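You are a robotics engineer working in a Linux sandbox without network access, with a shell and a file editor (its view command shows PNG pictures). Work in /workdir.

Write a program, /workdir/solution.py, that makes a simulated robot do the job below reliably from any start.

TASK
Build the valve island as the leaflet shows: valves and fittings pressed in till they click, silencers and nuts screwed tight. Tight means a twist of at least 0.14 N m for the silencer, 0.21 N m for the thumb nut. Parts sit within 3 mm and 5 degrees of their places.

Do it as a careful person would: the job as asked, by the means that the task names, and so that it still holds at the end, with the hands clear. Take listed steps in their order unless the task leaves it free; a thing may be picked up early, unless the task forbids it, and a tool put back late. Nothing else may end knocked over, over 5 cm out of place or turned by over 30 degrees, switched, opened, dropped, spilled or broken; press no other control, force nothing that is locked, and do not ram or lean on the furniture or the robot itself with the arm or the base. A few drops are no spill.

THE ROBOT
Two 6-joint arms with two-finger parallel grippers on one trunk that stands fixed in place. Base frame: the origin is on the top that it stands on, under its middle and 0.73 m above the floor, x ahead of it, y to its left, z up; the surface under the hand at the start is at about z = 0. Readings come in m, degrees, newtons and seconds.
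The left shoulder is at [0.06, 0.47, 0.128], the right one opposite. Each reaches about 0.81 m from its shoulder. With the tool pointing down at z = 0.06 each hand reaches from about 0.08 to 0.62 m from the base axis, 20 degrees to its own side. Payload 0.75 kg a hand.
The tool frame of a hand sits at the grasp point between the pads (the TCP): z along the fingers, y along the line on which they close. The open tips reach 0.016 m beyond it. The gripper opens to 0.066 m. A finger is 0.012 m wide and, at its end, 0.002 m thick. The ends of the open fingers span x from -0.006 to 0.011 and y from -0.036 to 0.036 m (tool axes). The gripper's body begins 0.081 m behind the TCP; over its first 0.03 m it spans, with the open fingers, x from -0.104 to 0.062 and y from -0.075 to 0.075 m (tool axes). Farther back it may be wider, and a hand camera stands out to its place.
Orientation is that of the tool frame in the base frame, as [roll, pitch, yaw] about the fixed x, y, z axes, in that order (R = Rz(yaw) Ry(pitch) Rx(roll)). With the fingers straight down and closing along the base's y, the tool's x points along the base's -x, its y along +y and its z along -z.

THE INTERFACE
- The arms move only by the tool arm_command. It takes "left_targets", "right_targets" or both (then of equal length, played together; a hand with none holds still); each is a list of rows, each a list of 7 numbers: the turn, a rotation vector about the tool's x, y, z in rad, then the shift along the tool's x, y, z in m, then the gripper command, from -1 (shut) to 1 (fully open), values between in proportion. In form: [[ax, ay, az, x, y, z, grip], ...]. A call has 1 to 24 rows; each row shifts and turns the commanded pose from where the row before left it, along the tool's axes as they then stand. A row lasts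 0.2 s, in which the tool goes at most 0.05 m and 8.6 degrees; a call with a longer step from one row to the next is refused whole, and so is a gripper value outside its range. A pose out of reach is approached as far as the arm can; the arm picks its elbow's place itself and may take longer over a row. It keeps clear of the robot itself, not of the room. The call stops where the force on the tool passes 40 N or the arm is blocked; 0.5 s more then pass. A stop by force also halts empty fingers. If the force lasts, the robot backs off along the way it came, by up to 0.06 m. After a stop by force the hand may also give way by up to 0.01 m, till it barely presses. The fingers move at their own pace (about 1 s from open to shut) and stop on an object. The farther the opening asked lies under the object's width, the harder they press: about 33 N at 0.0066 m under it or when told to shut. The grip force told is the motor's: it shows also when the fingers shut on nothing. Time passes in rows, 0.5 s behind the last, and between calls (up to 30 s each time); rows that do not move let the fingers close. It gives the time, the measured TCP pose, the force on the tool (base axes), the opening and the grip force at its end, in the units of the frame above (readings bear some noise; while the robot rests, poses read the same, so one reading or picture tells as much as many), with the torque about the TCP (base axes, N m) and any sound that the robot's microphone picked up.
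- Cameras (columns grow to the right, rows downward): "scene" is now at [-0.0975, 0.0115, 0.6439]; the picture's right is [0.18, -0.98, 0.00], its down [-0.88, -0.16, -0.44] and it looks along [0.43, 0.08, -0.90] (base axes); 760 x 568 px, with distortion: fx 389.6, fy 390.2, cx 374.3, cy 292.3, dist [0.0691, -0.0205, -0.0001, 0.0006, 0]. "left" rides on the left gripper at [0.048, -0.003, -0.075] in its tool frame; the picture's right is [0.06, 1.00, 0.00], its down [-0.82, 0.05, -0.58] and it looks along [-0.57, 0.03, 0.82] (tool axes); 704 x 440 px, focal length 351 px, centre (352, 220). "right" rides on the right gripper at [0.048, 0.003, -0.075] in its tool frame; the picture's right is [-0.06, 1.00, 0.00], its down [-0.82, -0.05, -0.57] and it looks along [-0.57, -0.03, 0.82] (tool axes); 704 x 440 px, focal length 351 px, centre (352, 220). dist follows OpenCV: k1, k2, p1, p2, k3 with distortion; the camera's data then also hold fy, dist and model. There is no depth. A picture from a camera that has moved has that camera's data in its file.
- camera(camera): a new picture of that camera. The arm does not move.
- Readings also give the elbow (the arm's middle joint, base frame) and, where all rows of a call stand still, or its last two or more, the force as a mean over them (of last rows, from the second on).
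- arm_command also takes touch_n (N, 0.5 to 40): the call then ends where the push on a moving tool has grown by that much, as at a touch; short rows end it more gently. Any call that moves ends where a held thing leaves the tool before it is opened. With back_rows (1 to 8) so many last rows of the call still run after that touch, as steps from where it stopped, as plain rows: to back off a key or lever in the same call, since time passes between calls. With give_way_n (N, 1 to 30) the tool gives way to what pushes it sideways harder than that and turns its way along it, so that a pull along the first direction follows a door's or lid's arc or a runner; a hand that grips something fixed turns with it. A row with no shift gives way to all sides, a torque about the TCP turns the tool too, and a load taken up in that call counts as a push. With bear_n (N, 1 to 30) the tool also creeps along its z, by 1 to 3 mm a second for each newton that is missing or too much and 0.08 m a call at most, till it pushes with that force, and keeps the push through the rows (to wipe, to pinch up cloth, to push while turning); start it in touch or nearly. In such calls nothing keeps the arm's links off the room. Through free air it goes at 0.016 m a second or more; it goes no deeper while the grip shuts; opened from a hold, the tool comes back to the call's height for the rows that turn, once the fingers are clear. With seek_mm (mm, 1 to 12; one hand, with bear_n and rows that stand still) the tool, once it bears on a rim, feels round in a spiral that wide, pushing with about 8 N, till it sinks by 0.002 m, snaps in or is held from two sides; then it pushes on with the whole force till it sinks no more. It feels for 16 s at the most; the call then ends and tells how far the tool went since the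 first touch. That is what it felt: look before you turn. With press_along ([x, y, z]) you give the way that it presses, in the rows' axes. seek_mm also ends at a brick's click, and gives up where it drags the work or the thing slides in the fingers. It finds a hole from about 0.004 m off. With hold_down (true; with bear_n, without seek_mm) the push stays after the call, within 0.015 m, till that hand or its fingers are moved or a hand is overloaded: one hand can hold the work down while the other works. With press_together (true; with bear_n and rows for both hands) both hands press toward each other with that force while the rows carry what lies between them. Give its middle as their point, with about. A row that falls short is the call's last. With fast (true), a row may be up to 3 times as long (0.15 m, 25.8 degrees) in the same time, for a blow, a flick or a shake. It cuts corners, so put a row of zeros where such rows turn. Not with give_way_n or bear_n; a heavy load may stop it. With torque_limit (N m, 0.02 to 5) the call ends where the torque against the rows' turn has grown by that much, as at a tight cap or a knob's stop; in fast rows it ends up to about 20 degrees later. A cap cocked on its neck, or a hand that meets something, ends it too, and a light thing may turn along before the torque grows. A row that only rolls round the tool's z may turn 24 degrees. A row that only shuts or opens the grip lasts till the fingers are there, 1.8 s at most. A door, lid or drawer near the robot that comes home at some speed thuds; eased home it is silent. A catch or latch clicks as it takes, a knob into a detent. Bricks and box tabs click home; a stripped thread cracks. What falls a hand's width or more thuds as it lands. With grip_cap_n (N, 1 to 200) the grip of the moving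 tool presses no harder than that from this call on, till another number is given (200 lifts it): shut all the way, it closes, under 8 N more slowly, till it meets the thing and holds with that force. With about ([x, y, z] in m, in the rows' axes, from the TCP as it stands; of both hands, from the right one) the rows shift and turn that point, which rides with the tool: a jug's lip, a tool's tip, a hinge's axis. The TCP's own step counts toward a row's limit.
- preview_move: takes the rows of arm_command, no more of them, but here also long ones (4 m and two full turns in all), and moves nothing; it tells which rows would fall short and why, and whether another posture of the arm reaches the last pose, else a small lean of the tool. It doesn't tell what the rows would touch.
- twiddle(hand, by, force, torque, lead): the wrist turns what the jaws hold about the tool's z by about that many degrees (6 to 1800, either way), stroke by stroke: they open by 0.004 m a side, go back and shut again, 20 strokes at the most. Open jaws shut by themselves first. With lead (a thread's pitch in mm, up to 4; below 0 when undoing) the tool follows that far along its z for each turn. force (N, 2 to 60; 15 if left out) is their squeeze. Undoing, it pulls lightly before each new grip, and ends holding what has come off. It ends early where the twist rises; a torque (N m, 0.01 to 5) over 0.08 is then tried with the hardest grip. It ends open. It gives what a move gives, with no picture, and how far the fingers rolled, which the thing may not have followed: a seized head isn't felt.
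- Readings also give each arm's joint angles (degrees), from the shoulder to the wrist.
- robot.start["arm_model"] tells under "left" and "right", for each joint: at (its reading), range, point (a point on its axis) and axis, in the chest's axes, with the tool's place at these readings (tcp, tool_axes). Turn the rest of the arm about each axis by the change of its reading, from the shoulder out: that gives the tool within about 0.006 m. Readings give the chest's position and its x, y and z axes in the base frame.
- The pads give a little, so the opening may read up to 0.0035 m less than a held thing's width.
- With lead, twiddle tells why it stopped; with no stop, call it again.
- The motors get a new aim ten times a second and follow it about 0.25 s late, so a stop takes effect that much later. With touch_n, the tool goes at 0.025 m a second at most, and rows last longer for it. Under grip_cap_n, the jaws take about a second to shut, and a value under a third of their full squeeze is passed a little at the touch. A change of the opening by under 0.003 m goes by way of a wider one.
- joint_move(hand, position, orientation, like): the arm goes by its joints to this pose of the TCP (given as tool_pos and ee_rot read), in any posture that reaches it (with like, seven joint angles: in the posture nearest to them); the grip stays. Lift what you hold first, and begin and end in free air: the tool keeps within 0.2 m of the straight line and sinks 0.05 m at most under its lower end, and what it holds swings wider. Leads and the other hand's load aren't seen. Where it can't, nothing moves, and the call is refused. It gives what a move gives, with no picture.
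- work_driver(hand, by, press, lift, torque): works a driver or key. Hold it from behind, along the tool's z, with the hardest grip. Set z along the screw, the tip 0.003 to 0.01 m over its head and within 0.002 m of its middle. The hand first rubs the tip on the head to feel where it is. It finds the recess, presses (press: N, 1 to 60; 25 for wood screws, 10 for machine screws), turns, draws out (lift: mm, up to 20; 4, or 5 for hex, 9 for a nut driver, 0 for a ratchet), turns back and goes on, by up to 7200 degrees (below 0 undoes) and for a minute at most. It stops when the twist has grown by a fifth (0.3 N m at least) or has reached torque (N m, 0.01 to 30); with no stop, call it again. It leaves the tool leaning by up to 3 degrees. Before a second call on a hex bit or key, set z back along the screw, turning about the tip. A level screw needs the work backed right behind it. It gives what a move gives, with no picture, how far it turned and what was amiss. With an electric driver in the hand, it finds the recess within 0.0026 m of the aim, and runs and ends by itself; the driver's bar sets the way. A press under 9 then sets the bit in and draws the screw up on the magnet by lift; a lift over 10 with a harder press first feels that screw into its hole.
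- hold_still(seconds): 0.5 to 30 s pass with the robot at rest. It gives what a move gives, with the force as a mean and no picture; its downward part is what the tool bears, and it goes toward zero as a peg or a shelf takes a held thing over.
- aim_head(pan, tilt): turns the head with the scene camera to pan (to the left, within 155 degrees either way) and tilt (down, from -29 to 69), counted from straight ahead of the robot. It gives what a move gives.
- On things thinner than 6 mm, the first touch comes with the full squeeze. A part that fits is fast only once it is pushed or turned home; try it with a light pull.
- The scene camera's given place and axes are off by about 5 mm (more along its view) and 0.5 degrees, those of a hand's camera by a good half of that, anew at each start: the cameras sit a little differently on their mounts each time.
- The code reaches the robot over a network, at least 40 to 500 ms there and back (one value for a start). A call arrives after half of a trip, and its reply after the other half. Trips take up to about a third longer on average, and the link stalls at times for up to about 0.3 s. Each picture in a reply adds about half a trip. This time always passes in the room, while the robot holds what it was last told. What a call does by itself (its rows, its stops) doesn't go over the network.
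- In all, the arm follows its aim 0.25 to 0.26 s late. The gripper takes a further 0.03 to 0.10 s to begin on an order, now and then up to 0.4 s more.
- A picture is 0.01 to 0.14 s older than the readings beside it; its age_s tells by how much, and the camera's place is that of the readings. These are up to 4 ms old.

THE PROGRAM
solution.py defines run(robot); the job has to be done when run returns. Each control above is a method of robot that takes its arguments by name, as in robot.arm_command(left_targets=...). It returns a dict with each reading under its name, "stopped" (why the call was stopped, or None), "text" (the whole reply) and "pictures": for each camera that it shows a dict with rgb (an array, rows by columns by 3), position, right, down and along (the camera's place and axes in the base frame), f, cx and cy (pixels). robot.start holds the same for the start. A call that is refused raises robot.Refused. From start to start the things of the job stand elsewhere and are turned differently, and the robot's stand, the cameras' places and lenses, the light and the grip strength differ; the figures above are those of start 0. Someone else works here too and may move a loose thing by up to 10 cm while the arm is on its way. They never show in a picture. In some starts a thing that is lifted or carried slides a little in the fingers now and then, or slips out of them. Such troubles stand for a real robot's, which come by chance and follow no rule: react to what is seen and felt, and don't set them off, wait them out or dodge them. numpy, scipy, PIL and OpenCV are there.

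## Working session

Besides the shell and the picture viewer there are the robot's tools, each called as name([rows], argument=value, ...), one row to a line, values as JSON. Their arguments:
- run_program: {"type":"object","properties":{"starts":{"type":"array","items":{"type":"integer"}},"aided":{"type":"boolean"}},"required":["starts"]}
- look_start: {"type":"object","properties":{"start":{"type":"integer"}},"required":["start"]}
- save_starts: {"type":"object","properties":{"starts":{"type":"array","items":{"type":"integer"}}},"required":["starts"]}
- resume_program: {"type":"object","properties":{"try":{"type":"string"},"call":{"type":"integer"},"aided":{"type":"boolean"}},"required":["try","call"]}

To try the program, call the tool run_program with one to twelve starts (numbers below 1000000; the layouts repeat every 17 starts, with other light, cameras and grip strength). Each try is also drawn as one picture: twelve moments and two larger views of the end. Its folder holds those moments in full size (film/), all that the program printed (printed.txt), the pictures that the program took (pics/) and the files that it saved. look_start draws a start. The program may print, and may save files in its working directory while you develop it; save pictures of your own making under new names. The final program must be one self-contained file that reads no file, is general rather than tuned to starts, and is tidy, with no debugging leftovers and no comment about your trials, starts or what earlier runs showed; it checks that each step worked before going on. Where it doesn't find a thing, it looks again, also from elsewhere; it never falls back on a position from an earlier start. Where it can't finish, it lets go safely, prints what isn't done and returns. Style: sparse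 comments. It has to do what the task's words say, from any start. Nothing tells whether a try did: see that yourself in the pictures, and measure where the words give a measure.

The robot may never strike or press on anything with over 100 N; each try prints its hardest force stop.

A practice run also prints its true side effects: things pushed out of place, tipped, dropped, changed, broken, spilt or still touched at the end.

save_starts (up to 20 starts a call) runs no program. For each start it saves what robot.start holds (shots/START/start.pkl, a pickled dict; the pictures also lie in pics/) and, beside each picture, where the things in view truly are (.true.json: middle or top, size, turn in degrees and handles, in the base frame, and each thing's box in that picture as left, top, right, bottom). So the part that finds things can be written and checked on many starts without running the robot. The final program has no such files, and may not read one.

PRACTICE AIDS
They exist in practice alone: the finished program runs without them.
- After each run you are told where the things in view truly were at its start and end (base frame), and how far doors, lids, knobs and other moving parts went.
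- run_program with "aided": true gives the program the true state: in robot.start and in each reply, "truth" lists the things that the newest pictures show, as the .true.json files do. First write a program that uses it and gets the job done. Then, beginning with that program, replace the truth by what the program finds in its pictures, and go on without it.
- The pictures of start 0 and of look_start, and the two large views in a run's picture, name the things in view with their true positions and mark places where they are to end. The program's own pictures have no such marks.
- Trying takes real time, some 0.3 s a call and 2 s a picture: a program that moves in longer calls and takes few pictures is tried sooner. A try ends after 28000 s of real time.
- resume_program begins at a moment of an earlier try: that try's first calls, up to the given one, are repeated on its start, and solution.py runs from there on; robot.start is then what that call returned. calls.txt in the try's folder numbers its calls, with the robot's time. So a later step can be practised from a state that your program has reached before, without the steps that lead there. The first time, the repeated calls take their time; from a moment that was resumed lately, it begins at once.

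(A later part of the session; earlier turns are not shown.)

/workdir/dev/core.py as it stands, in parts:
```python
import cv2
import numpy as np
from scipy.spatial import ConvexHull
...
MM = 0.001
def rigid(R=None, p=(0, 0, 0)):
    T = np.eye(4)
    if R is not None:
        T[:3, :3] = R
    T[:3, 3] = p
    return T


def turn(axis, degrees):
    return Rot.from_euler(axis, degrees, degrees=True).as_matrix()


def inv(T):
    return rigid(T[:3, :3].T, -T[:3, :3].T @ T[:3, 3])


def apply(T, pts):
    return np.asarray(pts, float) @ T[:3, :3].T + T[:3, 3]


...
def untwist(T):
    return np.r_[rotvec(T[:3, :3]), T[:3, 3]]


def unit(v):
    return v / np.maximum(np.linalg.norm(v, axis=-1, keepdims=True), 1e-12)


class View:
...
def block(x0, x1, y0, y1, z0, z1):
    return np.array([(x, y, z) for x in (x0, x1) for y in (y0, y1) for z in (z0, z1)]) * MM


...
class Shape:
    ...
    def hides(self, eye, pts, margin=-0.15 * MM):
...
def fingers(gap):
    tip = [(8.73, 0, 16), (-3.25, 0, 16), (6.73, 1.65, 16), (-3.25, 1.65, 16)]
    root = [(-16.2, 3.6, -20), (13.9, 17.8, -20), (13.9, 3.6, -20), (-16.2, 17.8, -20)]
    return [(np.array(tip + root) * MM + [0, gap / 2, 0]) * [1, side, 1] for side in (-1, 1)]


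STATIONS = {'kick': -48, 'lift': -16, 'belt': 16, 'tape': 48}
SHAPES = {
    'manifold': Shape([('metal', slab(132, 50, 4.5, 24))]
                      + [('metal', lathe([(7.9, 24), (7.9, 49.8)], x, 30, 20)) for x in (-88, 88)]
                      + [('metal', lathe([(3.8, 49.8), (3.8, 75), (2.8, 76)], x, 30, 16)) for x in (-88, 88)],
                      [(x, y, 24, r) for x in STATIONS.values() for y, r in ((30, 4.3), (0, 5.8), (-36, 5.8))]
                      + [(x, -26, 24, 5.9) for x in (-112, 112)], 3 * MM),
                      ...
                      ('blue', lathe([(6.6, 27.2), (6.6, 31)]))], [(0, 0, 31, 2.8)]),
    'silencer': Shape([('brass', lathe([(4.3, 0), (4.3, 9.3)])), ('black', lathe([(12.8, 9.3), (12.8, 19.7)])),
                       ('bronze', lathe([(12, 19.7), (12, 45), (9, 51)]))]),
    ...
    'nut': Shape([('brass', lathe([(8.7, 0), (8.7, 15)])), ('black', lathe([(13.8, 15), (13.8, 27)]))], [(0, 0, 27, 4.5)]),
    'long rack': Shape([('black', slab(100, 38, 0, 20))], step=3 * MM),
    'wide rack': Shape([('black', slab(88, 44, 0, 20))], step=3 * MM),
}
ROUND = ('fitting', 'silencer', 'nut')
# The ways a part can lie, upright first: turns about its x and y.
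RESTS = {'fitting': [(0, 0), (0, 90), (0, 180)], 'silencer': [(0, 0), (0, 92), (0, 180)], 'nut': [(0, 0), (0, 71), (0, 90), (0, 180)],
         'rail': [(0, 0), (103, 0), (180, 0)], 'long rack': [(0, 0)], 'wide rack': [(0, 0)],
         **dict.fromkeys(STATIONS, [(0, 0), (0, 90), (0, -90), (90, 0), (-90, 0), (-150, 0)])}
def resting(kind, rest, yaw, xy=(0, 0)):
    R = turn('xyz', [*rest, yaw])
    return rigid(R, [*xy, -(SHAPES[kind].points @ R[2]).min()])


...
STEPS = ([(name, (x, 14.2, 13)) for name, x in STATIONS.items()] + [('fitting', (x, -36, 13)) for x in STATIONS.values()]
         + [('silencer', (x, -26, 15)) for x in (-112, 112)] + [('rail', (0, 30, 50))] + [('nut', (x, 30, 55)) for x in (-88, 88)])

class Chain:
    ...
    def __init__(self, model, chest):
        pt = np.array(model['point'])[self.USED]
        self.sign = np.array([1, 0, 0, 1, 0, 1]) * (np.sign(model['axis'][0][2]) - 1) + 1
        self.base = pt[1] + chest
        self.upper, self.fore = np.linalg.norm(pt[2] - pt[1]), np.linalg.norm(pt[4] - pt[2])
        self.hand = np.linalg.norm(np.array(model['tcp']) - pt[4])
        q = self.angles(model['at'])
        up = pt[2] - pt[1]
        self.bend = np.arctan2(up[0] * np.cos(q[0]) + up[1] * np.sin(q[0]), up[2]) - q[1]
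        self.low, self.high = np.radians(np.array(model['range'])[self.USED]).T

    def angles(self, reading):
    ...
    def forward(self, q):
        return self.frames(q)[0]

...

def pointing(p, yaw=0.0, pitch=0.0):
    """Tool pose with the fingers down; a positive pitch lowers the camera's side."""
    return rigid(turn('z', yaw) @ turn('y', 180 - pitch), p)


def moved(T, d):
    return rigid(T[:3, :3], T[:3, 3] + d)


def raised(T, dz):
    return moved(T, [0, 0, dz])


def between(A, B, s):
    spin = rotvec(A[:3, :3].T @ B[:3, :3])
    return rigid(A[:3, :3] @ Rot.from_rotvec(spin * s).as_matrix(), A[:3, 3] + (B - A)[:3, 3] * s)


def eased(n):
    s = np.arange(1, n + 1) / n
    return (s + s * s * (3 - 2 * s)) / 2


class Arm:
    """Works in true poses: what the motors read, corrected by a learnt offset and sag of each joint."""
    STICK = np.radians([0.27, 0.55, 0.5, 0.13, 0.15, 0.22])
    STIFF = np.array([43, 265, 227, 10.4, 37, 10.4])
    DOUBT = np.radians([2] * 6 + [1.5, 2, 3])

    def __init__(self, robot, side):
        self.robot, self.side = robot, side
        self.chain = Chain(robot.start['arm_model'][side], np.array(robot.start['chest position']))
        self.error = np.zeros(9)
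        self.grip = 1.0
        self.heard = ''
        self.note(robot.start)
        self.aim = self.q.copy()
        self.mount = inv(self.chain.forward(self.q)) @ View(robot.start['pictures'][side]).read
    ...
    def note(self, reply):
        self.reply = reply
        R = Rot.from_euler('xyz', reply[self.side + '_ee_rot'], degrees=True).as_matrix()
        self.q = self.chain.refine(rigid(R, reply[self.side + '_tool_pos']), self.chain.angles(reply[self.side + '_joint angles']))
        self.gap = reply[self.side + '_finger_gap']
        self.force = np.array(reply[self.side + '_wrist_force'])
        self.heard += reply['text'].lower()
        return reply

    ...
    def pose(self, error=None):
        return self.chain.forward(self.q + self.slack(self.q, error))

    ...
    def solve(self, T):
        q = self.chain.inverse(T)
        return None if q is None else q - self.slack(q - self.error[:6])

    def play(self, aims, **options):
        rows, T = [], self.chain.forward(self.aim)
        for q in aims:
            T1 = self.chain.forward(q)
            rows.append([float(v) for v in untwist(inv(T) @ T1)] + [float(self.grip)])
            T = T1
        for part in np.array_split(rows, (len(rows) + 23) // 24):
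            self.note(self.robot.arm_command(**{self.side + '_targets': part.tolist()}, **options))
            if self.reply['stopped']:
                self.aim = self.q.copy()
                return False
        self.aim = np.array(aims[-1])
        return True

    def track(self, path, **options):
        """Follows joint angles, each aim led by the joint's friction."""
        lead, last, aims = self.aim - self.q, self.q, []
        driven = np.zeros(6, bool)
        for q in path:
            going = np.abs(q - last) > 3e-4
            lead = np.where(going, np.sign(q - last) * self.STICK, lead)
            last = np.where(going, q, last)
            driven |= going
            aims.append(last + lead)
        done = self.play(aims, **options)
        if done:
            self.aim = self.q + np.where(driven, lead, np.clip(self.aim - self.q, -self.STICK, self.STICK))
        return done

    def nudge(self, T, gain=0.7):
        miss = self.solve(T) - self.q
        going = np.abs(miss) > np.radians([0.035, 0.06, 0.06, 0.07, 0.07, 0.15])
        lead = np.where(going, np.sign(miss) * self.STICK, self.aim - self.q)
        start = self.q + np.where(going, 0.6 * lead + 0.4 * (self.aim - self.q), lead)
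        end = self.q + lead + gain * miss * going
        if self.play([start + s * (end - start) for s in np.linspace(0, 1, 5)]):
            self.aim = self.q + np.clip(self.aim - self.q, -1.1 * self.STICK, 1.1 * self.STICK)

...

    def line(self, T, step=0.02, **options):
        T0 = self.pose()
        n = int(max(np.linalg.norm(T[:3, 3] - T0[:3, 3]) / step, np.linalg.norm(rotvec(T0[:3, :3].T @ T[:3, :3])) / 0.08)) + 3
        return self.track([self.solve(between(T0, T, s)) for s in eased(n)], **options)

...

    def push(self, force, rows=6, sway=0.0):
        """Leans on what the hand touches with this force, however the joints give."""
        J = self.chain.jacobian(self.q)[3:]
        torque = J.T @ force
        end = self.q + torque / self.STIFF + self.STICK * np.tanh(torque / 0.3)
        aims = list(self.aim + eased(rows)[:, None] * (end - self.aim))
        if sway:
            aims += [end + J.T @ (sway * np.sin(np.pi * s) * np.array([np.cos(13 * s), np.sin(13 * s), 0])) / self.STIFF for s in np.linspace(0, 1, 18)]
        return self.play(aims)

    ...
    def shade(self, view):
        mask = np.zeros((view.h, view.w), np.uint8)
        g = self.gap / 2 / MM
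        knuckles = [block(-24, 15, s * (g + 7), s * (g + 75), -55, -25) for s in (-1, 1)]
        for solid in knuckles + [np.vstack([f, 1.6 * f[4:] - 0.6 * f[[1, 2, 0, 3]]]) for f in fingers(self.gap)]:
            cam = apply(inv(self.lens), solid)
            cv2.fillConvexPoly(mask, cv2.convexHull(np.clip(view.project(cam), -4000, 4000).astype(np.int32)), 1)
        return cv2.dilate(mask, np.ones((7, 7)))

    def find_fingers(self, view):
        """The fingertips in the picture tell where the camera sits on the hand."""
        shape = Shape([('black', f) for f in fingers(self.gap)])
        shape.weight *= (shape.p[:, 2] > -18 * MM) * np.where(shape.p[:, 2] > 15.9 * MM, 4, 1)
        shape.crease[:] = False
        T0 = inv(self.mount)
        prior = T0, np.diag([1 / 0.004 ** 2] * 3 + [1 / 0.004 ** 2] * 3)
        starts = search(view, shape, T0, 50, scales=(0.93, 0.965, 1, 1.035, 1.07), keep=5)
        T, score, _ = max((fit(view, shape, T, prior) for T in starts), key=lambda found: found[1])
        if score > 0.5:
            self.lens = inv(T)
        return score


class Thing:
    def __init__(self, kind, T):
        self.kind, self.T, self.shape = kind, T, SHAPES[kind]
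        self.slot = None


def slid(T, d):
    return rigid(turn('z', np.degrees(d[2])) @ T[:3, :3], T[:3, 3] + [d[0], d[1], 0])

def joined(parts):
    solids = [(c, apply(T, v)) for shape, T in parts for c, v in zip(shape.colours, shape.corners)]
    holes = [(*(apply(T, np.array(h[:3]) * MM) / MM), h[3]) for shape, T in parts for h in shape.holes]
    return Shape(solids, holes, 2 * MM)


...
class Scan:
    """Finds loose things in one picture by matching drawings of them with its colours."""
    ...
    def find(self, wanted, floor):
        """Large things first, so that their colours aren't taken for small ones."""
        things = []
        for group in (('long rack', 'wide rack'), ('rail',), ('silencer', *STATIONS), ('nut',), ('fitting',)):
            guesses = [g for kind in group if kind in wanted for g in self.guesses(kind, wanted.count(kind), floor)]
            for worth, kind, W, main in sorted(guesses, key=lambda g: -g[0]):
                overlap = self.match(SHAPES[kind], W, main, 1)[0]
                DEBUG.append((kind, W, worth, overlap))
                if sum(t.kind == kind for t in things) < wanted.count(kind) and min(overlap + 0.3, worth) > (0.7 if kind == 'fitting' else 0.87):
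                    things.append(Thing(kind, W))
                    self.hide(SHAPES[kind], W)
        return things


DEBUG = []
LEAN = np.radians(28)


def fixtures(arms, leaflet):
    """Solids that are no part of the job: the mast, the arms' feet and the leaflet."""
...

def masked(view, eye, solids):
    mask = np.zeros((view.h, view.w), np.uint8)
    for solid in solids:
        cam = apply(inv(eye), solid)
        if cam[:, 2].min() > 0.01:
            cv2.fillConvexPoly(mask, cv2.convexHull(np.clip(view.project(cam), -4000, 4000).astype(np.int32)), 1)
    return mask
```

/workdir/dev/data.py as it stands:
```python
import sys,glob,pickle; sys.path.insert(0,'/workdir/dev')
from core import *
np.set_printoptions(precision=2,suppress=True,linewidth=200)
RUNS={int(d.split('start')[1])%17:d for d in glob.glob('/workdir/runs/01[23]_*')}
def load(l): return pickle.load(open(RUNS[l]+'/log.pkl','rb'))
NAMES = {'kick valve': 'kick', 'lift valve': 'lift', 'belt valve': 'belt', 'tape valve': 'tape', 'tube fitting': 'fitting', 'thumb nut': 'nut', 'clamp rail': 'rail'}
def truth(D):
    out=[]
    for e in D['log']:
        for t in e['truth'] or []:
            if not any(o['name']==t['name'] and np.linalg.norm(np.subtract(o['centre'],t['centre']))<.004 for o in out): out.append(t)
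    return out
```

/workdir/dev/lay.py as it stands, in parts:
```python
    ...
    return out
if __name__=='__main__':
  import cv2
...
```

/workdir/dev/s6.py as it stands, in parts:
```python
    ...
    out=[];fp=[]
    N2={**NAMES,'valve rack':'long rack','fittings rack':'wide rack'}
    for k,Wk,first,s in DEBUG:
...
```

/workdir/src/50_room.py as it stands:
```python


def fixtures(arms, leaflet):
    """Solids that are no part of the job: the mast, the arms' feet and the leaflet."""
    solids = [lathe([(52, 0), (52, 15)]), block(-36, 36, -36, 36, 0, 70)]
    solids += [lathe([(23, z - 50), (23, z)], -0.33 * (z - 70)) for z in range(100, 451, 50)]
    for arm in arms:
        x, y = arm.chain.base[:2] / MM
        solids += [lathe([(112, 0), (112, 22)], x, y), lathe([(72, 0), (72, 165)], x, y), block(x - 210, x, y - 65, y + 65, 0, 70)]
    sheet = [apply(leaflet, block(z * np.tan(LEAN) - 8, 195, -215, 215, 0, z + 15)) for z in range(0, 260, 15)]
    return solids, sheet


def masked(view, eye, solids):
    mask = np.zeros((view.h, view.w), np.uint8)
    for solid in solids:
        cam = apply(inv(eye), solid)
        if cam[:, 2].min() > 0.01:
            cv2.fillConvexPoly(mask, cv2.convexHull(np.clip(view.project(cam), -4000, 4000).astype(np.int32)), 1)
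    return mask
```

View /workdir/v/a.png

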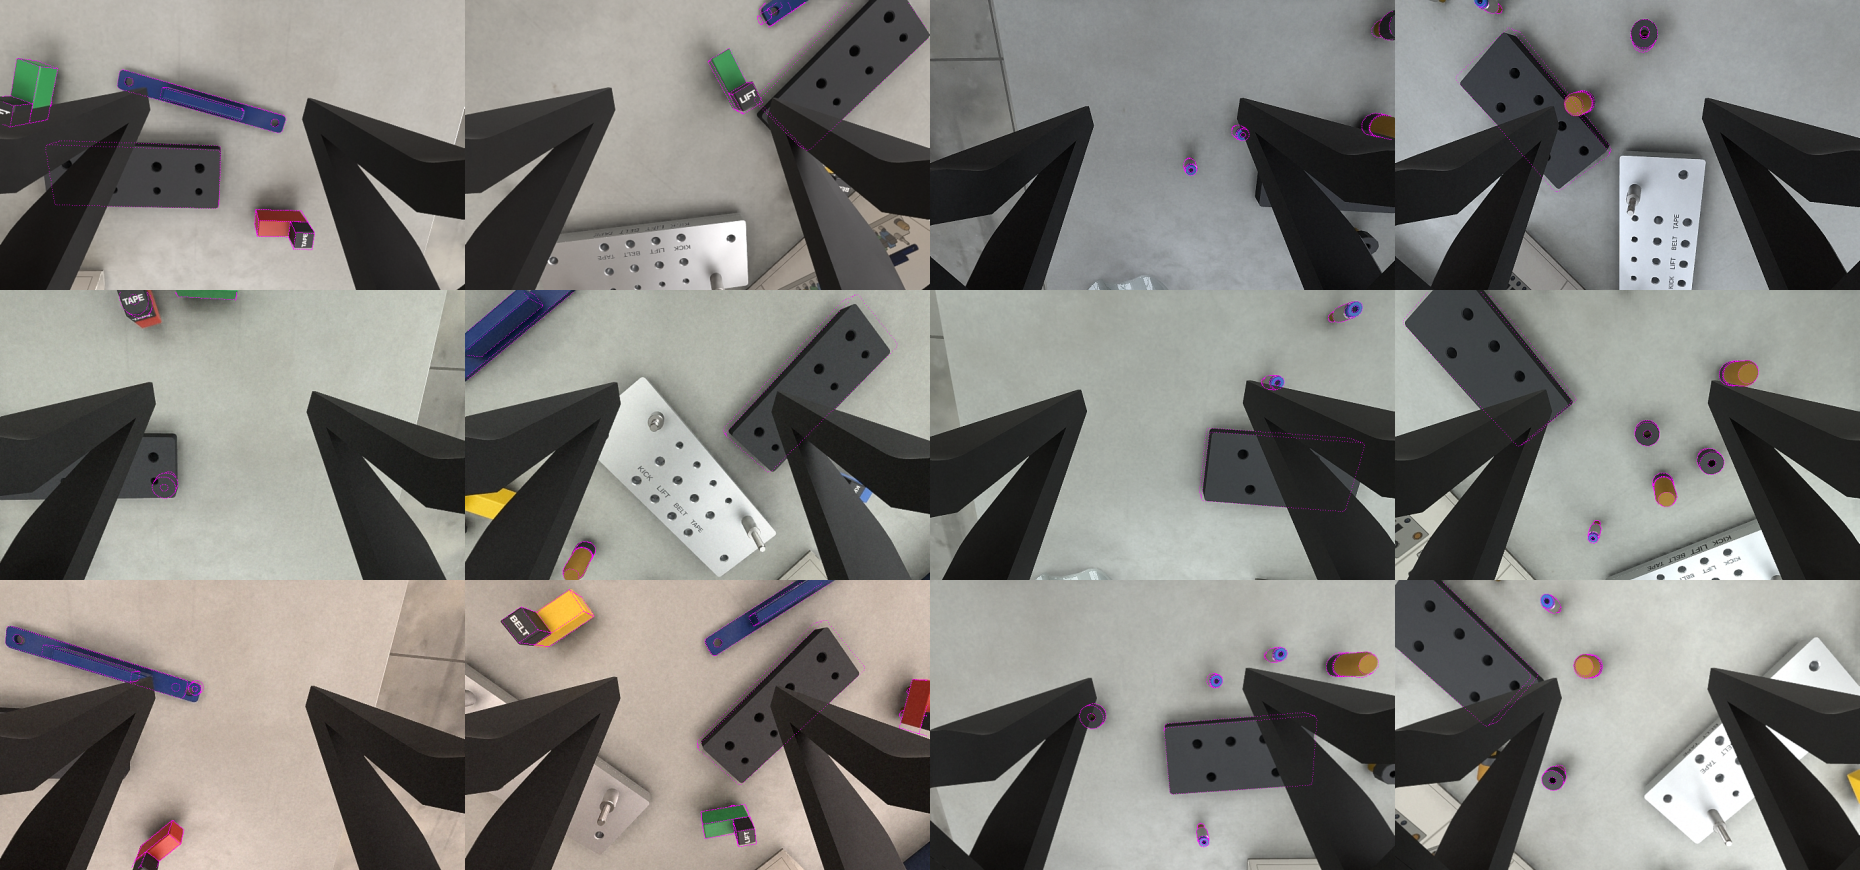

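```bash
cd /workdir && grep -h "roll\|back" runs/011_start13/out.txt | sed -n '30,38p' | cut -c1-60; grep -h "roll\|back" runs/011_start0/out.txt | sed -n '52,60p' | cut -c1-60
python - <<'EOF'
p='src/35_arm.py'; s=open(p).read()
i=s.index('    def play('); j=s.index('    def track(')
s=s[:i]+'''    def margin(self, T):
        """How many degrees the joints have to spare at this pose."""
        q = self.solve(T)
        return -99 if q is None else min((np.degrees(q) - self.LOW).min(), (self.HIGH - np.degrees(q)).min())

    def leaned(self, T, pivot):
        """The pose, leant about the pivot as far as it takes to reach it."""
        out = T[:3, 3] - self.chain.base
        axis = unit(np.cross(out, [0, 0, 1])) * np.sign(np.hypot(*out[:2]) - 0.35)
        for angle in np.radians(np.arange(0, 50, 1.5)):
            leant = about(pivot, Rot.from_rotvec(axis * angle).as_matrix()) @ T
            q = self.solve(leant)
            if q is not None and self.LOW[2] - 2 < np.degrees(q[2]) < self.HIGH[2] + 1:
                return leant
        raise Setback('a pose is out of reach')

    def play(self, aims, **options):
        rows, last = [], self.aim
        for q in aims:
            step = untwist(inv(self.chain.forward(last)) @ self.chain.forward(q))
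            most = 0.41 if np.array_equal(q[:5], last[:5]) else 0.14
            n = int(max(np.linalg.norm(step[:3]) / most, np.linalg.norm(step[3:]) / 0.047)) + 1
            poses = [self.chain.forward(p) for p in np.linspace(last, q, n + 1)]
            rows += [[*untwist(inv(a) @ b), self.grip] for a, b in zip(poses, poses[1:])]
            last = q
        for part in np.array_split(rows, (len(rows) + 23) // 24):
            self.note(self.robot.arm_command(**{self.side + '_targets': part.tolist()}, **options))
            if self.reply['stopped']:
                log('STOP', self.reply['stopped'])  # dbg
                self.aim = self.q.copy()
                return False
        self.aim = np.array(last)
        return True

'''+s[j:]
i=s.index('    def line('); j=s.index('    def push(')
s=s[:i]+'''    def follow(self, path, step=0.028, **options):
        path = np.vstack([self.q, path])
        poses = [self.chain.forward(q) for q in path]
        moves = np.array([untwist(inv(a) @ b) for a, b in zip(poses, poses[1:])])
        rows = np.r_[0, np.cumsum(np.maximum(np.linalg.norm(moves[:, :3], axis=1) / 0.1, np.linalg.norm(moves[:, 3:], axis=1) / step) + 1e-9)]
        at = eased(int(rows[-1]) + 3) * rows[-1]
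        return self.track(np.array([np.interp(at, rows, joint) for joint in path.T]).T, **options)

    def joints(self, poses):
        path = [self.solve(T) for T in poses]
        if any(q is None for q in path):
            raise Setback('a pose is out of reach')
        path = np.unwrap(np.vstack([self.q, path]), axis=0)[1:]
        if (np.abs(path) > np.radians(174.5)).any():
            raise Setback('the wrist is at its stop')
        return path

    def through(self, poses, step=0.02):
        if not self.follow(self.joints(poses), step):
            raise Setback('the arm was stopped: ' + self.reply['stopped'])

    def line(self, T, step=0.02):
        self.through([between(self.pose(), T, s) for s in np.linspace(0.2, 1, 5)], step)

    def relax(self):
        self.play([self.aim + s * (self.q - self.aim) for s in (0.4, 0.8, 1)])

    def twist(self):
        """The torque against turning clockwise, the wrist's friction included."""
        return -np.array(self.reply[self.side + '_torque']) @ self.chain.forward(self.q)[:3, 2]

'''+s[j:]
s=s.replace("miss = self.solve(T) - self.q","miss = self.joints([T])[0] - self.q")
s=s.replace("    DOUBT = np.radians([2] * 6 + [1.5, 2, 3])\n","    DOUBT = np.radians([2] * 6 + [1.5, 2, 3])\n    LOW, HIGH = np.array([-125, -95, 40, -150, 22, -165]), np.array([125, 67, 149, 150, 120, 165])\n")
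s=s.replace('''def pointing(''','''class Setback(Exception):
    """A step didn't work out: look again and plan anew."""


def about(pivot, R):
    return rigid(R, pivot - R @ pivot)


def pointing(''',1)
i=s.index("        mask = np.zeros((view.h"); j=s.index("    def find_fingers")
s=s[:i]+'''        g = self.gap / 2 / MM
        knuckles = [block(-24, 15, s * (g + 7), s * (g + 75), -55, -25) for s in (-1, 1)]
        blades = [np.vstack([f, 1.6 * f[4:] - 0.6 * f[[1, 2, 0, 3]]]) for f in fingers(self.gap)]
        return cv2.dilate(masked(view, self.lens, knuckles + blades), np.ones((7, 7)))

'''+s[j:]
s=s.replace("        self.force = np.array(reply[self.side + '_wrist_force'])\n","        self.force = np.array(reply[self.side + '_wrist_force'])  # dbg\n")
s+='''

class Head:
    DOUBT = np.array([0.01] * 3 + [0.005, 0.005, 0.008])

    def __init__(self, robot):
        self.robot, self.error = robot, np.zeros(6)
        robot.aim_head(pan=0, tilt=62)

    def look(self):
        view = View(self.robot.camera(camera='scene')['pictures']['scene'])
        self.read = view.read
        return view

    def eye(self, error=None):
        return self.read @ twist(self.error if error is None else error)
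'''
open(p,'w').write(s)

p='src/30_chain.py'; s=open(p).read()
s=s.replace("        self.low, self.high = np.radians(np.array(model['range'])[self.USED]).T\n","")
open(p,'w').write(s)

p='src/50_room.py'; s=open(p).read()
i=s.index('def masked'); m=s[i:]; s=s[:i]
open('src/10_vision.py','a').write('\n\n'+m.replace("cam[:, 2].min() > 0.01","cam[:, 2].max() > 0.01"))
s+='''@lru_cache
def hand(gap):
    """Points on the hand in its own frame, and the room that each should be given."""
    pts = []
    for h in (0, 5, 11, 18, 26, 35, 45, 56, 68, 82):
        for x in np.linspace(max(-5 - 0.33 * h, -30), min(10 + 0.12 * h, 18), 3 + h // 25):
            pts += [(x, side * min(gap / 2 + y, 75), 16 - h) for y in np.linspace(0.1 * h, 2 + 0.45 * h, 2 + h // 25) for side in (-1, 1)]
    pts += [(x, y, -81) for x in range(-40, 30, 23) for y in range(-75, 76, 25)]
    pts += [(x, y, z) for x, z in ((48, -70), (62, -81), (62, -110), (-70, -85), (-104, -92), (-130, -120), (-130, -155)) for y in (-32, 0, 32)]
    pts += [(x, y, z) for x, y in ((-45, -45), (-45, 45), (45, -45), (45, 45), (0, -75), (0, 75)) for z in (-115, -160, -210)]
    pts = np.array(pts) * MM
    return pts, 0.03 * (16 * MM - pts[:, 2])


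class Room:
    """What stands on the table, as upright boxes and cylinders."""

    def __init__(self, solids):
        rows = []
        for v in solids:
            (x, y), (w, h), angle = cv2.minAreaRect(np.float32(v[:, :2]))
            r = min(w, h) / 2 if len(v) > 30 and abs(w - h) < 0.3 * MM else 0
            rows.append((x, y, np.cos(np.radians(angle)), np.sin(np.radians(angle)), w / 2 - r, h / 2 - r, r, v[:, 2].max()))
        self.rows = np.array(rows)

    def distances(self, pts):
        x, y, _, _, w, h, r, top = self.rows.T
        middle, size = pts[:, :2].mean(0), np.hypot(*np.ptp(pts[:, :2], axis=0))
        near = (np.hypot(x - middle[0], y - middle[1]) < size + np.hypot(w, h) + r + 0.06) & (top > pts[:, 2].min() - 0.06)
        x, y, c, s, w, h, r, top = self.rows[near].T
        dx, dy, up = pts[:, :1] - x, pts[:, 1:2] - y, pts[:, 2:] - top
        flat = corner(np.abs(dx * c + dy * s) - w, np.abs(dy * c - dx * s) - h) - r
        return corner(flat, up).min(1, initial=0.06)

    def clearance(self, T, gap):
        pts, pad = hand(round(gap / MM))
        pts = apply(T, pts)
        return (np.minimum(self.distances(pts), pts[:, 2] + 3 * MM) - pad).min()


def corner(a, b):
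    return np.hypot(np.maximum(a, 0), np.maximum(b, 0)) + np.minimum(np.maximum(a, b), 0)
'''
open(p,'w').write(s)
p='src/10_vision.py'; s=open(p).read()
s=s.replace("import cv2\n","from functools import lru_cache\n\nimport cv2\n",1)
open(p,'w').write(s)
p='src/40_world.py'; s=open(p).read()
s=s.replace("""        self.slot = None
""","""        self.slot = None

    def solids(self):
        return [apply(self.T, v) for v in self.shape.corners]
""",1)
open(p,'w').write(s)
p='src/45_survey.py'; s=open(p).read()
s=s.replace("                DEBUG.append((kind, W, worth, overlap))\n","                DEBUG.append((kind, W, worth, overlap))  # dbg\n").replace("DEBUG = []\nLEAN = np.radians(28)\n","").rstrip()+"\n"
open(p,'w').write(s)
p='src/20_parts.py'; s=open(p).read()
s=s.replace("ROUND = (","LEAN = np.radians(28)\nROUND = (").replace("(x, 30, 55)","(x, 30, 55.5)")
open(p,'w').write(s)
EOF
cat > src/55_plan.py <<'EOF'


# Where to hold a part: point (mm), turn of the jaws, width, and how far the fingertips may pass the point.
GRIPS = {'fitting': [((0, 0, 19), 0, 15, (4, 2))], 'silencer': [((0, 0, 31), 0, 24, (9, 5))], 'nut': [((0, 0, 21), 0, 27.6, (10, 4))],
         'rail': [((0, 0, 17), 0, 11.2, (7,))],
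         **dict.fromkeys(STATIONS, [((0, 0, 24), yaw, 21.6 if yaw % 180 else 60, (9, 5)) for yaw in (0, 90, 180, 270)])}
# How far above its seat a part meets the manifold (m).
ENTRY = {'fitting': 0.011, 'silencer': 0.009, 'rail': 0.026, 'nut': 0.0205, **dict.fromkeys(STATIONS, 0.011)}
# Length of the thread (mm) and the twist asked for.
THREADS = {'silencer': (5, 0.14), 'nut': (8, 0.21)}
PITCH = 1.25


class Grasp:
    def __init__(self, kind, T, width, cost=0.0):
        self.kind, self.T, self.width, self.cost = kind, T, width, cost
        self.wide, self.loose = min(width + 0.016, 0.066), min(width + 0.008, 0.066)
        self.slant = np.degrees(np.arccos(np.clip(-T[2, 2], -1, 1)))

    def poses(self, W):
        spins = range(0, 360, 15) if self.kind in ROUND else (0, 180) if self.kind == 'rail' else (0,)
        return [W @ rigid(turn('z', spin)) @ self.T for spin in spins]


@lru_cache
def grasps(kind):
    pitches = (0, 10, 20, 30) if kind == 'rail' else (0, 10, 20, 30, 40, 45, 50, 120, 135)
    return [Grasp(kind, pointing(np.array(point) * MM, yaw, pitch) @ rigid(None, [-2 * MM * (kind not in THREADS), 0, (bite - 16) * MM]),
                  width * MM, 0.5 * k + 0.3 * (yaw % 180 > 0))
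            for point, yaw, width, bites in GRIPS[kind] for k, bite in enumerate(bites) for pitch in sorted({*pitches, *np.negative(pitches)}, key=abs)]


def above(arm, T, height, slanting=True):
    """The way to a pose: straight down at last, along the fingers before that."""
    back = slanting * max(height - 0.03, 0) * T[:3, 2] / T[2, 2] * [1, 1, 0]
    lifted = moved(T, back + [0, 0, height])
    return arm.leaned(lifted, (T if slanting else lifted)[:3, 3])


def strain(arm, T, gap, room, lift):
    """What it costs to put the hand there; infinite where it can't go."""
    if T[2, 2] > -0.6 or abs(T[2, 1]) > 0.35:
        return np.inf
    margin = min(arm.margin(T), arm.margin(raised(T, lift)))
    clear = room.clearance(T, gap) if margin > 0 else -1
    if clear < 0:
        return np.inf
    return 2 / (1 + margin / 1.5) + 3 / (1 + clear / (2 * MM)) + np.arccos(min(-T[2, 2], 1)) + 0.05 * abs(arm.solve(T)[5])


class Planner:
    def __init__(self, arms, fixed, island, things, failures):
        self.arms, self.fixed, self.island, self.things, self.failures = arms, fixed, island, things, failures
        self.memo = {}

    def room(self, without=None):
        if without not in self.memo:
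            self.memo[without] = Room(self.fixed + [v for t in self.things + [self.island] if t is not without for v in t.solids()])
        return self.memo[without]

    def best(self, arm, grasp, poses, gap, part, lift=0.03):
        costs = [strain(arm, T, gap, self.room(part), lift) for T in poses]
        costs = [c + 1.5 * sum(side == arm.side and np.abs(F - T).max() < 0.3 and np.abs(F - T)[:, 3].max() < 0.015 for side, F in self.failures)
                 if c < np.inf else c for c, T in zip(costs, poses)]
        return costs

    def take(self, arm, grasp, part, W):
        poses = grasp.poses(W)
        costs = self.best(arm, grasp, poses, grasp.wide, part)
        return min(costs) + grasp.cost, poses[np.argmin(costs)]

    def give(self, arm, grasp, part, seat):
        """Cost, tool pose at the seat and, for a screw, the degrees that one stroke can turn it."""
        if grasp.slant > 35:
            return np.inf, None, 0
        poses = grasp.poses(self.island.T @ rigid(None, np.array(seat) * MM))
        costs = np.array(self.best(arm, grasp, poses, grasp.loose, part, ENTRY[grasp.kind] + 0.008))
        strokes = np.zeros(len(poses))
        if grasp.kind in THREADS:
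            rolls = [arm.solve(T)[5] if c < 2.6 + np.radians(grasp.slant) else np.nan for T, c in zip(poses, costs)]
            for k in range(len(poses)):
                while strokes[k] < 300 and 0 < rolls[k - int(strokes[k] / 15) - 1] - rolls[k - int(strokes[k] / 15)] < 1:
                    strokes[k] += 15
            costs = np.where(strokes >= 45, 0.3 * costs + 150 / (strokes + 1) + grasp.slant / 12, np.inf)
        else:
            mouth = np.array([seat]) * MM + [0, 0, ENTRY[grasp.kind] + MM]
            for k in np.flatnonzero(costs < costs.min() + 0.5):
                eye = (inv(self.island.T) @ raised(poses[k], 0.03) @ arm.lens)[:3, 3]
                costs[k] += 0.5 * self.island.shape.hides(eye, mouth)[0]
            costs += grasp.slant / 25
        k = np.argmin(costs)
        return costs[k], poses[k], strokes[k]

    def gives(self, part, seat):
        key = part.kind, seat
        if key not in self.memo:
            found = [(self.give(arm, g, part, seat)[0], arm, g) for arm in self.arms for g in grasps(part.kind)]
            self.memo[key] = sorted((f for f in found if f[0] < np.inf), key=lambda f: f[0])
        return self.memo[key]

    def direct(self, part, W, seats):
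        """The cheapest way from W into one of the seats: cost, arm, grasp, tool pose at W, seat."""
        best = np.inf, None, None, None, None
        for seat in seats:
            for cost, arm, grasp in self.gives(part, seat):
                if cost > best[0]:
                    break
                more, T = self.take(arm, grasp, part, W)
                if cost + more < best[0]:
                    best = cost + more, arm, grasp, T, seat
        return best

    def spots(self, part, arms):
        """Free places on the table, those that these arms reach well first."""
        grid = np.array([(x, y, 0.0) for x in np.arange(0.08, 0.52, 0.02) for y in np.arange(-0.44, 0.45, 0.02)])
        free = self.room(part).distances(grid) - (0.02 if part.kind in ROUND else 0.03)
        cost = sum(np.abs(np.linalg.norm((grid - arm.chain.base)[:, :2], axis=1) - 0.38) ** 2 for arm in arms) - free
        chosen = []
        for k in np.argsort(cost):
            if free[k] > 0.01 and len(chosen) < 9 and all(np.linalg.norm(grid[k] - c) > 0.045 for c in chosen):
                chosen.append(grid[k])
        return chosen

    def set_down(self, arm, grasp, part, seats, rests):
        """The best place to leave the part for a new grip: cost and tool pose."""
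        takers = {arm} | {next(iter(self.gives(part, seat)), (0, arm))[1] for seat in seats[:1]}
        best = np.inf, None
        for rest in rests:
            if (resting(part.kind, rest, 0) @ grasp.T)[2, 2] > -0.6:
                continue
            for spot in self.spots(part, takers):
                for yaw in range(0, 360, 30):
                    W = resting(part.kind, rest, yaw, spot[:2])
                    cost = self.best(arm, grasp, [W @ grasp.T], grasp.wide, part)[0] + 5 * (rest != (0, 0))
                    if cost < best[0]:
                        free = self.room(part).distances(apply(W, np.vstack([part.shape.p[::20], part.shape.points[::3]]))).min()
                        cost += 0.02 / free if free > 0.012 else np.inf
                    if cost < best[0] and rest == (0, 0) and seats:
                        key = part, spot.tobytes(), yaw * (part.kind not in ROUND)
                        if key not in self.memo:
                            self.memo[key] = min(self.direct(part, W, seats)[0], 20)
                        cost += self.memo[key]
                    if cost < best[0]:
                        best = cost, W @ grasp.T
        return best

    def by_table(self, part, seats):
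        rests = [r for r in RESTS[part.kind] if r == (0, 0) or resting(part.kind, r, 0)[2, 2] > part.T[2, 2] + 0.5]
        takes = sorted(((*self.take(arm, g, part, part.T), arm, g) for arm in self.arms for g in grasps(part.kind)), key=lambda t: t[0])
        best = np.inf, None, None, None, None
        for arm in self.arms:
            for cost, T, _, grasp in [t for t in takes if t[2] is arm][:7]:
                if cost + 3 < best[0]:
                    cost += 2 + self.set_down(arm, grasp, part, seats, rests)[0]
                    if cost < best[0]:
                        best = cost, arm, grasp, T, None
        return best

    def next_move(self, todo):
        """Part, arm, grasp, tool pose and seat; no seat where the part has to be set down first."""
        parts = [(t, [seat for kind, seat in todo if kind == t.kind]) for t in self.things if any(kind == t.kind for kind, _ in todo)]
        moves = [(*self.direct(part, part.T, seats), part) for part, seats in parts]
        if min((m[0] for m in moves), default=0) > 6:
            moves += [(*self.by_table(part, seats), part) for part, seats in parts]
        cost, arm, grasp, T, seat, part = min(moves, key=lambda m: m[0], default=[np.inf] + [None] * 5)
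        log('plan %.1f' % cost, part and part.kind, arm and arm.side, grasp and (round(grasp.width / MM), round(grasp.slant), grasp.cost), seat)  # dbg
        return (part, arm, grasp, T, seat) if cost < np.inf else None
EOF
cat > src/05_dbg.py <<'EOF'
DEBUG = []  # dbg
def log(*a): print(*a)  # dbg
EOF
./build.sh; cat > dev/s9.py <<'EOF'
from data import *
import core,time
class R: pass
N2={**NAMES,'valve rack':'long rack','fittings rack':'wide rack'}
def setup(l):
    D=load(l); T=truth(D); r=R(); r.start=D['start']; arms=[Arm(r,h) for h in('left','right')]
    v=View(D['log'][0]['pic']); th=[]
    for t in T:
        k=N2.get(t['name'],t['name'])
        if k=='leaflet': L=rigid(turn('z',t['yaw']+90),[*t['centre'][:2],0])@rigid(None,[-.096,0,0])
        elif k=='manifold': isl=Thing(k,rigid(turn('z',t['yaw']),[*t['centre'][:2],0]))
        elif k in SHAPES:
            if t['tilt']<10: th.append(Thing(k,rigid(turn('z',t['yaw']),[*t['centre'][:2],0])))
            else: th+=[x for x in Scan(v,v.read,np.zeros((v.h,v.w),np.uint8)).find([k]*(2 if k=='silencer' else 1)+['rail'],lambda p:0) if x.kind==k and x.T[2,2]<.9]
    return arms,sum(fixtures(arms,L),[]),isl,th
def simulate(arms,fixed,isl,th):
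    todo=list(STEPS); parts=[(SHAPES['manifold'],np.eye(4))]; out=[]; last=[None]
    core.log=lambda *a:last.__setitem__(0,a)
    for it in range(30):
        if not todo: break
        now=[s for s in todo if s[0]==todo[0][0] or s[0] in STATIONS]
        P=Planner(arms,fixed,isl,th,[]); m=P.next_move(now)
        if m is None: out.append('STUCK %s'%now); break
        part,arm,g,T,seat=m; tag='%s%s%s'%(part.kind[:3],arm.side[0].upper(),last[0][0][5:])+('/%d'%g.slant if g.slant>1 else '')+('x' if part.kind in STATIONS and g.width<.03 else '')+'s'*(g.cost>.4)
        if seat:
            if part.kind in THREADS: tag+='(%d)'%P.give(arm,g,part,seat)[2]
            todo.remove((part.kind,seat)); th.remove(part); parts.append((part.shape,rigid(None,np.array(seat)*MM))); isl.shape=joined(parts)
        else:
            rests=[r for r in RESTS[part.kind] if r==(0,0) or resting(part.kind,r,0)[2,2]>part.T[2,2]+.5]
            part.T=P.set_down(arm,g,part,[s for k,s in now if k==part.kind],rests)[1]@inv(g.T); tag+='>TABLE'
        out.append(tag)
    return out
if __name__=='__main__':
  for l in map(int,sys.argv[1:]):
    t=time.time(); print(l,*simulate(*setup(l)),'%.0fs'%(time.time()-t),flush=True)
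EOF
(python dev/s9.py 0 1 2 3 4 5 6 7 8 > /tmp/a.txt 2>&1 & python dev/s9.py 9 10 11 12 13 14 15 16 > /tmp/b.txt 2>&1; wait; cat /tmp/a.txt /tmp/b.txt)
```

```text
  roll 1193 t -0.06 lag 0.87 gap 22.6 [-1.8  -1.39 -1.33] ([
 back 0.06 [-1.75 -1.56 -1.34]
  roll 1238 t -0.10 lag 0.88 gap 22.6 [ 0.17 -0.12 -0.93] ([
  roll 1284 t -0.12 lag 0.72 gap 22.6 [ 0.98  0.31 -0.93] ([
  roll 1330 t -0.11 lag 0.64 gap 22.6 [ 1.35 -0.03 -0.94] ([
  roll 1376 t -0.15 lag 0.49 gap 22.6 [ 1.22 -0.5  -0.93] ([
  roll 1422 t -0.23 lag 0.96 gap 22.6 [ 0.73 -0.62 -1.13] ([
  roll 1468 t -0.34 lag 1.06 gap 22.9 [ 1.23 -0.99 -0.93] ([
 back 0.06 [ 1.9  -0.3  -0.64]
  roll 2063 t -0.06 lag 1.25 gap 26.6 [ 0.65 -1.46  4.92] ([
  roll 2110 t -0.09 lag 0.87 gap 26.4 [-0.12 -1.82  4.72] ([
 back 0.08 [-0.59 -0.43  5.  ]
  roll 2154 t -0.09 lag 1.07 gap 26.6 [-0.72 -0.36  4.5 ] ([
  roll 2201 t -0.06 lag 0.74 gap 26.6 [-0.4  -0.26  4.59] ([
  roll 2246 t -0.08 lag 1.05 gap 26.6 [-0.01 -0.23  4.42] ([
  roll 2292 t -0.30 lag 1.02 gap 26.6 [ 0.07 -0.7   4.11] ([
  roll 2338 t -0.37 lag 1.61 gap 26.2 [-1.7   1.38  4.23] ([
  roll 2384 t 0.04 lag 0.00 gap 0.0 [-2.75  6.26  5.63] (['s
1067 solution.py
0 kicL1.7 belL1.9 lifL2.1 tapL4.6/20s fitL1.6 fitR1.7 fitL1.7 fitR3.5/9 silR1.0(300) silR4.3>TABLE silL1.0(300) raiL1.5 nutL1.1(300) nutR1.4(300) 16s
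1 belL3.0/9xs lifL4.8/29s tapL4.8>TABLE tapR1.5 STUCK [('kick', (-48, 14.2, 13))] 5s
2 lifL2.9/9xs belL3.6/9 tapL3.9 kicL4.6/29s fitR1.5 fitR1.5 fitR1.6 fitL2.0 silR1.2(300) silL1.2(225) raiL5.3>TABLE raiR1.5 nutR1.2(300) nutR1.3(300) 15s
3 lifL1.6 belL1.7 kicL2.3 tapL6.6/9>TABLE tapL2.6/9s fitR1.8 fitR2.9/9 fitR4.1/20 fitL5.1/29s silL1.0(285) silR1.1(300) raiL2.7 nutL1.2(285) nutR3.1/9(120) 13s
4 kicL3.0/9x belL4.2/20xs tapL5.0>TABLE tapR1.5 lifL7.0/9>TABLE lifR2.8/9s fitR1.6 fitL1.7 fitR1.9 fitR3.9/20s silL1.0(300) silR1.1(300) raiR2.9/9 nutR1.2(300) nutR7.3>TABLE nutL3.9/9(75) 18s
5 kicL1.7 lifL2.7/9 belL3.8/9 tapL4.0/20s fitR1.7 fitR2.7/9 fitR3.9/20 fitR5.0/29s silR1.0(300) silR4.1>TABLE silL1.0(300) raiL3.4/20 nutR1.3(300) nutR5.8/20>TABLE nutL1.2(300) 14s
6 kicL1.5 belL1.7 tapL3.0/9 lifL4.1/20s fitR2.7/9 fitR3.0/9 fitR3.7/20s fitR3.8/20s silL2.3/9(285) silL3.6/9(120) raiL1.3 nutL1.3(300) nutL4.0/20(195) 11s
7 lifL1.6 belL1.6 kicL1.7 tapL5.6/9x>TABLE tapL1.5 fitR1.6 fitR1.6 fitR1.6 fitR4.4/20s silR1.0(285) silR2.9/9(210) raiL1.4 nutR1.2(285) nutR3.3/9(120) 16s
8 kicL1.7 belL3.0/9s tapL3.9/20s lifL4.9/29s fitR1.6 fitR1.6 fitR1.7 fitR4.5/20s silR1.0(300) silR2.9/9(150) raiL3.2/9 nutR1.2(300) nutR3.9/9(75) 13s
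9 lifL1.6 belL2.0 kicL2.1 tapL2.7/9s fitL1.6 fitR1.6 fitR1.6 fitR1.8 silR1.0(300) silR4.2>TABLE silL1.0(300) raiL2.1 nutL1.2(300) nutR1.2(300) 15s
10 kicL1.6 lifL2.1 tapL2.7/9s belL8.7/49s>TABLE belL1.7 fitR1.5 fitR1.7 fitR1.7 fitR1.8 silR1.0(300) silR4.4/20(90) raiL1.6 nutL1.2(300) nutR1.2(300) 16s
11 lifR1.8 tapR2.9/9s kicR4.8/29s belL4.7>TABLE belR1.6 fitR1.8 fitR2.1 fitR3.1/9 fitR3.7/9 silR1.3(300) silR1.3(300) raiL4.4/20 nutR1.3(285) nutR1.8(300) 15s
12 kicR1.6 lifL1.8 tapL2.6/9s belL3.2s fitR1.5 fitR1.7 fitR1.8 fitR2.0 silR1.1(285) silR1.2(300) raiL1.5 nutR1.2(300) nutR5.1/20(105) 15s
13 kicL1.6 lifL1.7 belL2.6/9s tapR2.7/9s fitR1.6 fitR1.6 fitR1.9 fitR2.9/9 silR1.3(300) silR3.3/9(210) raiL2.6/9 nutR1.2(300) nutR1.3(300) 14s
14 tapL1.6 belL1.6 lifL1.7 kicL2.2 fitR1.7 fitR1.9 fitR2.0 fitR2.4 silR1.0(300) STUCK [('silencer', (-112, -26, 15))] 13s
15 kicL1.6 belL1.6 tapL1.7 lifL3.7/20s fitL1.6 fitR4.3/20 fitL4.8/29s fitR4.7>TABLE fitL1.6 silR1.0(300) silR4.2>TABLE silL1.0(300) raiL1.8 nutL1.2(285) nutR3.3/9(150) 17s
16 tapL1.6 lifL1.6 kicL1.8 STUCK [('belt', (16, 14.2, 13))] 3s
```

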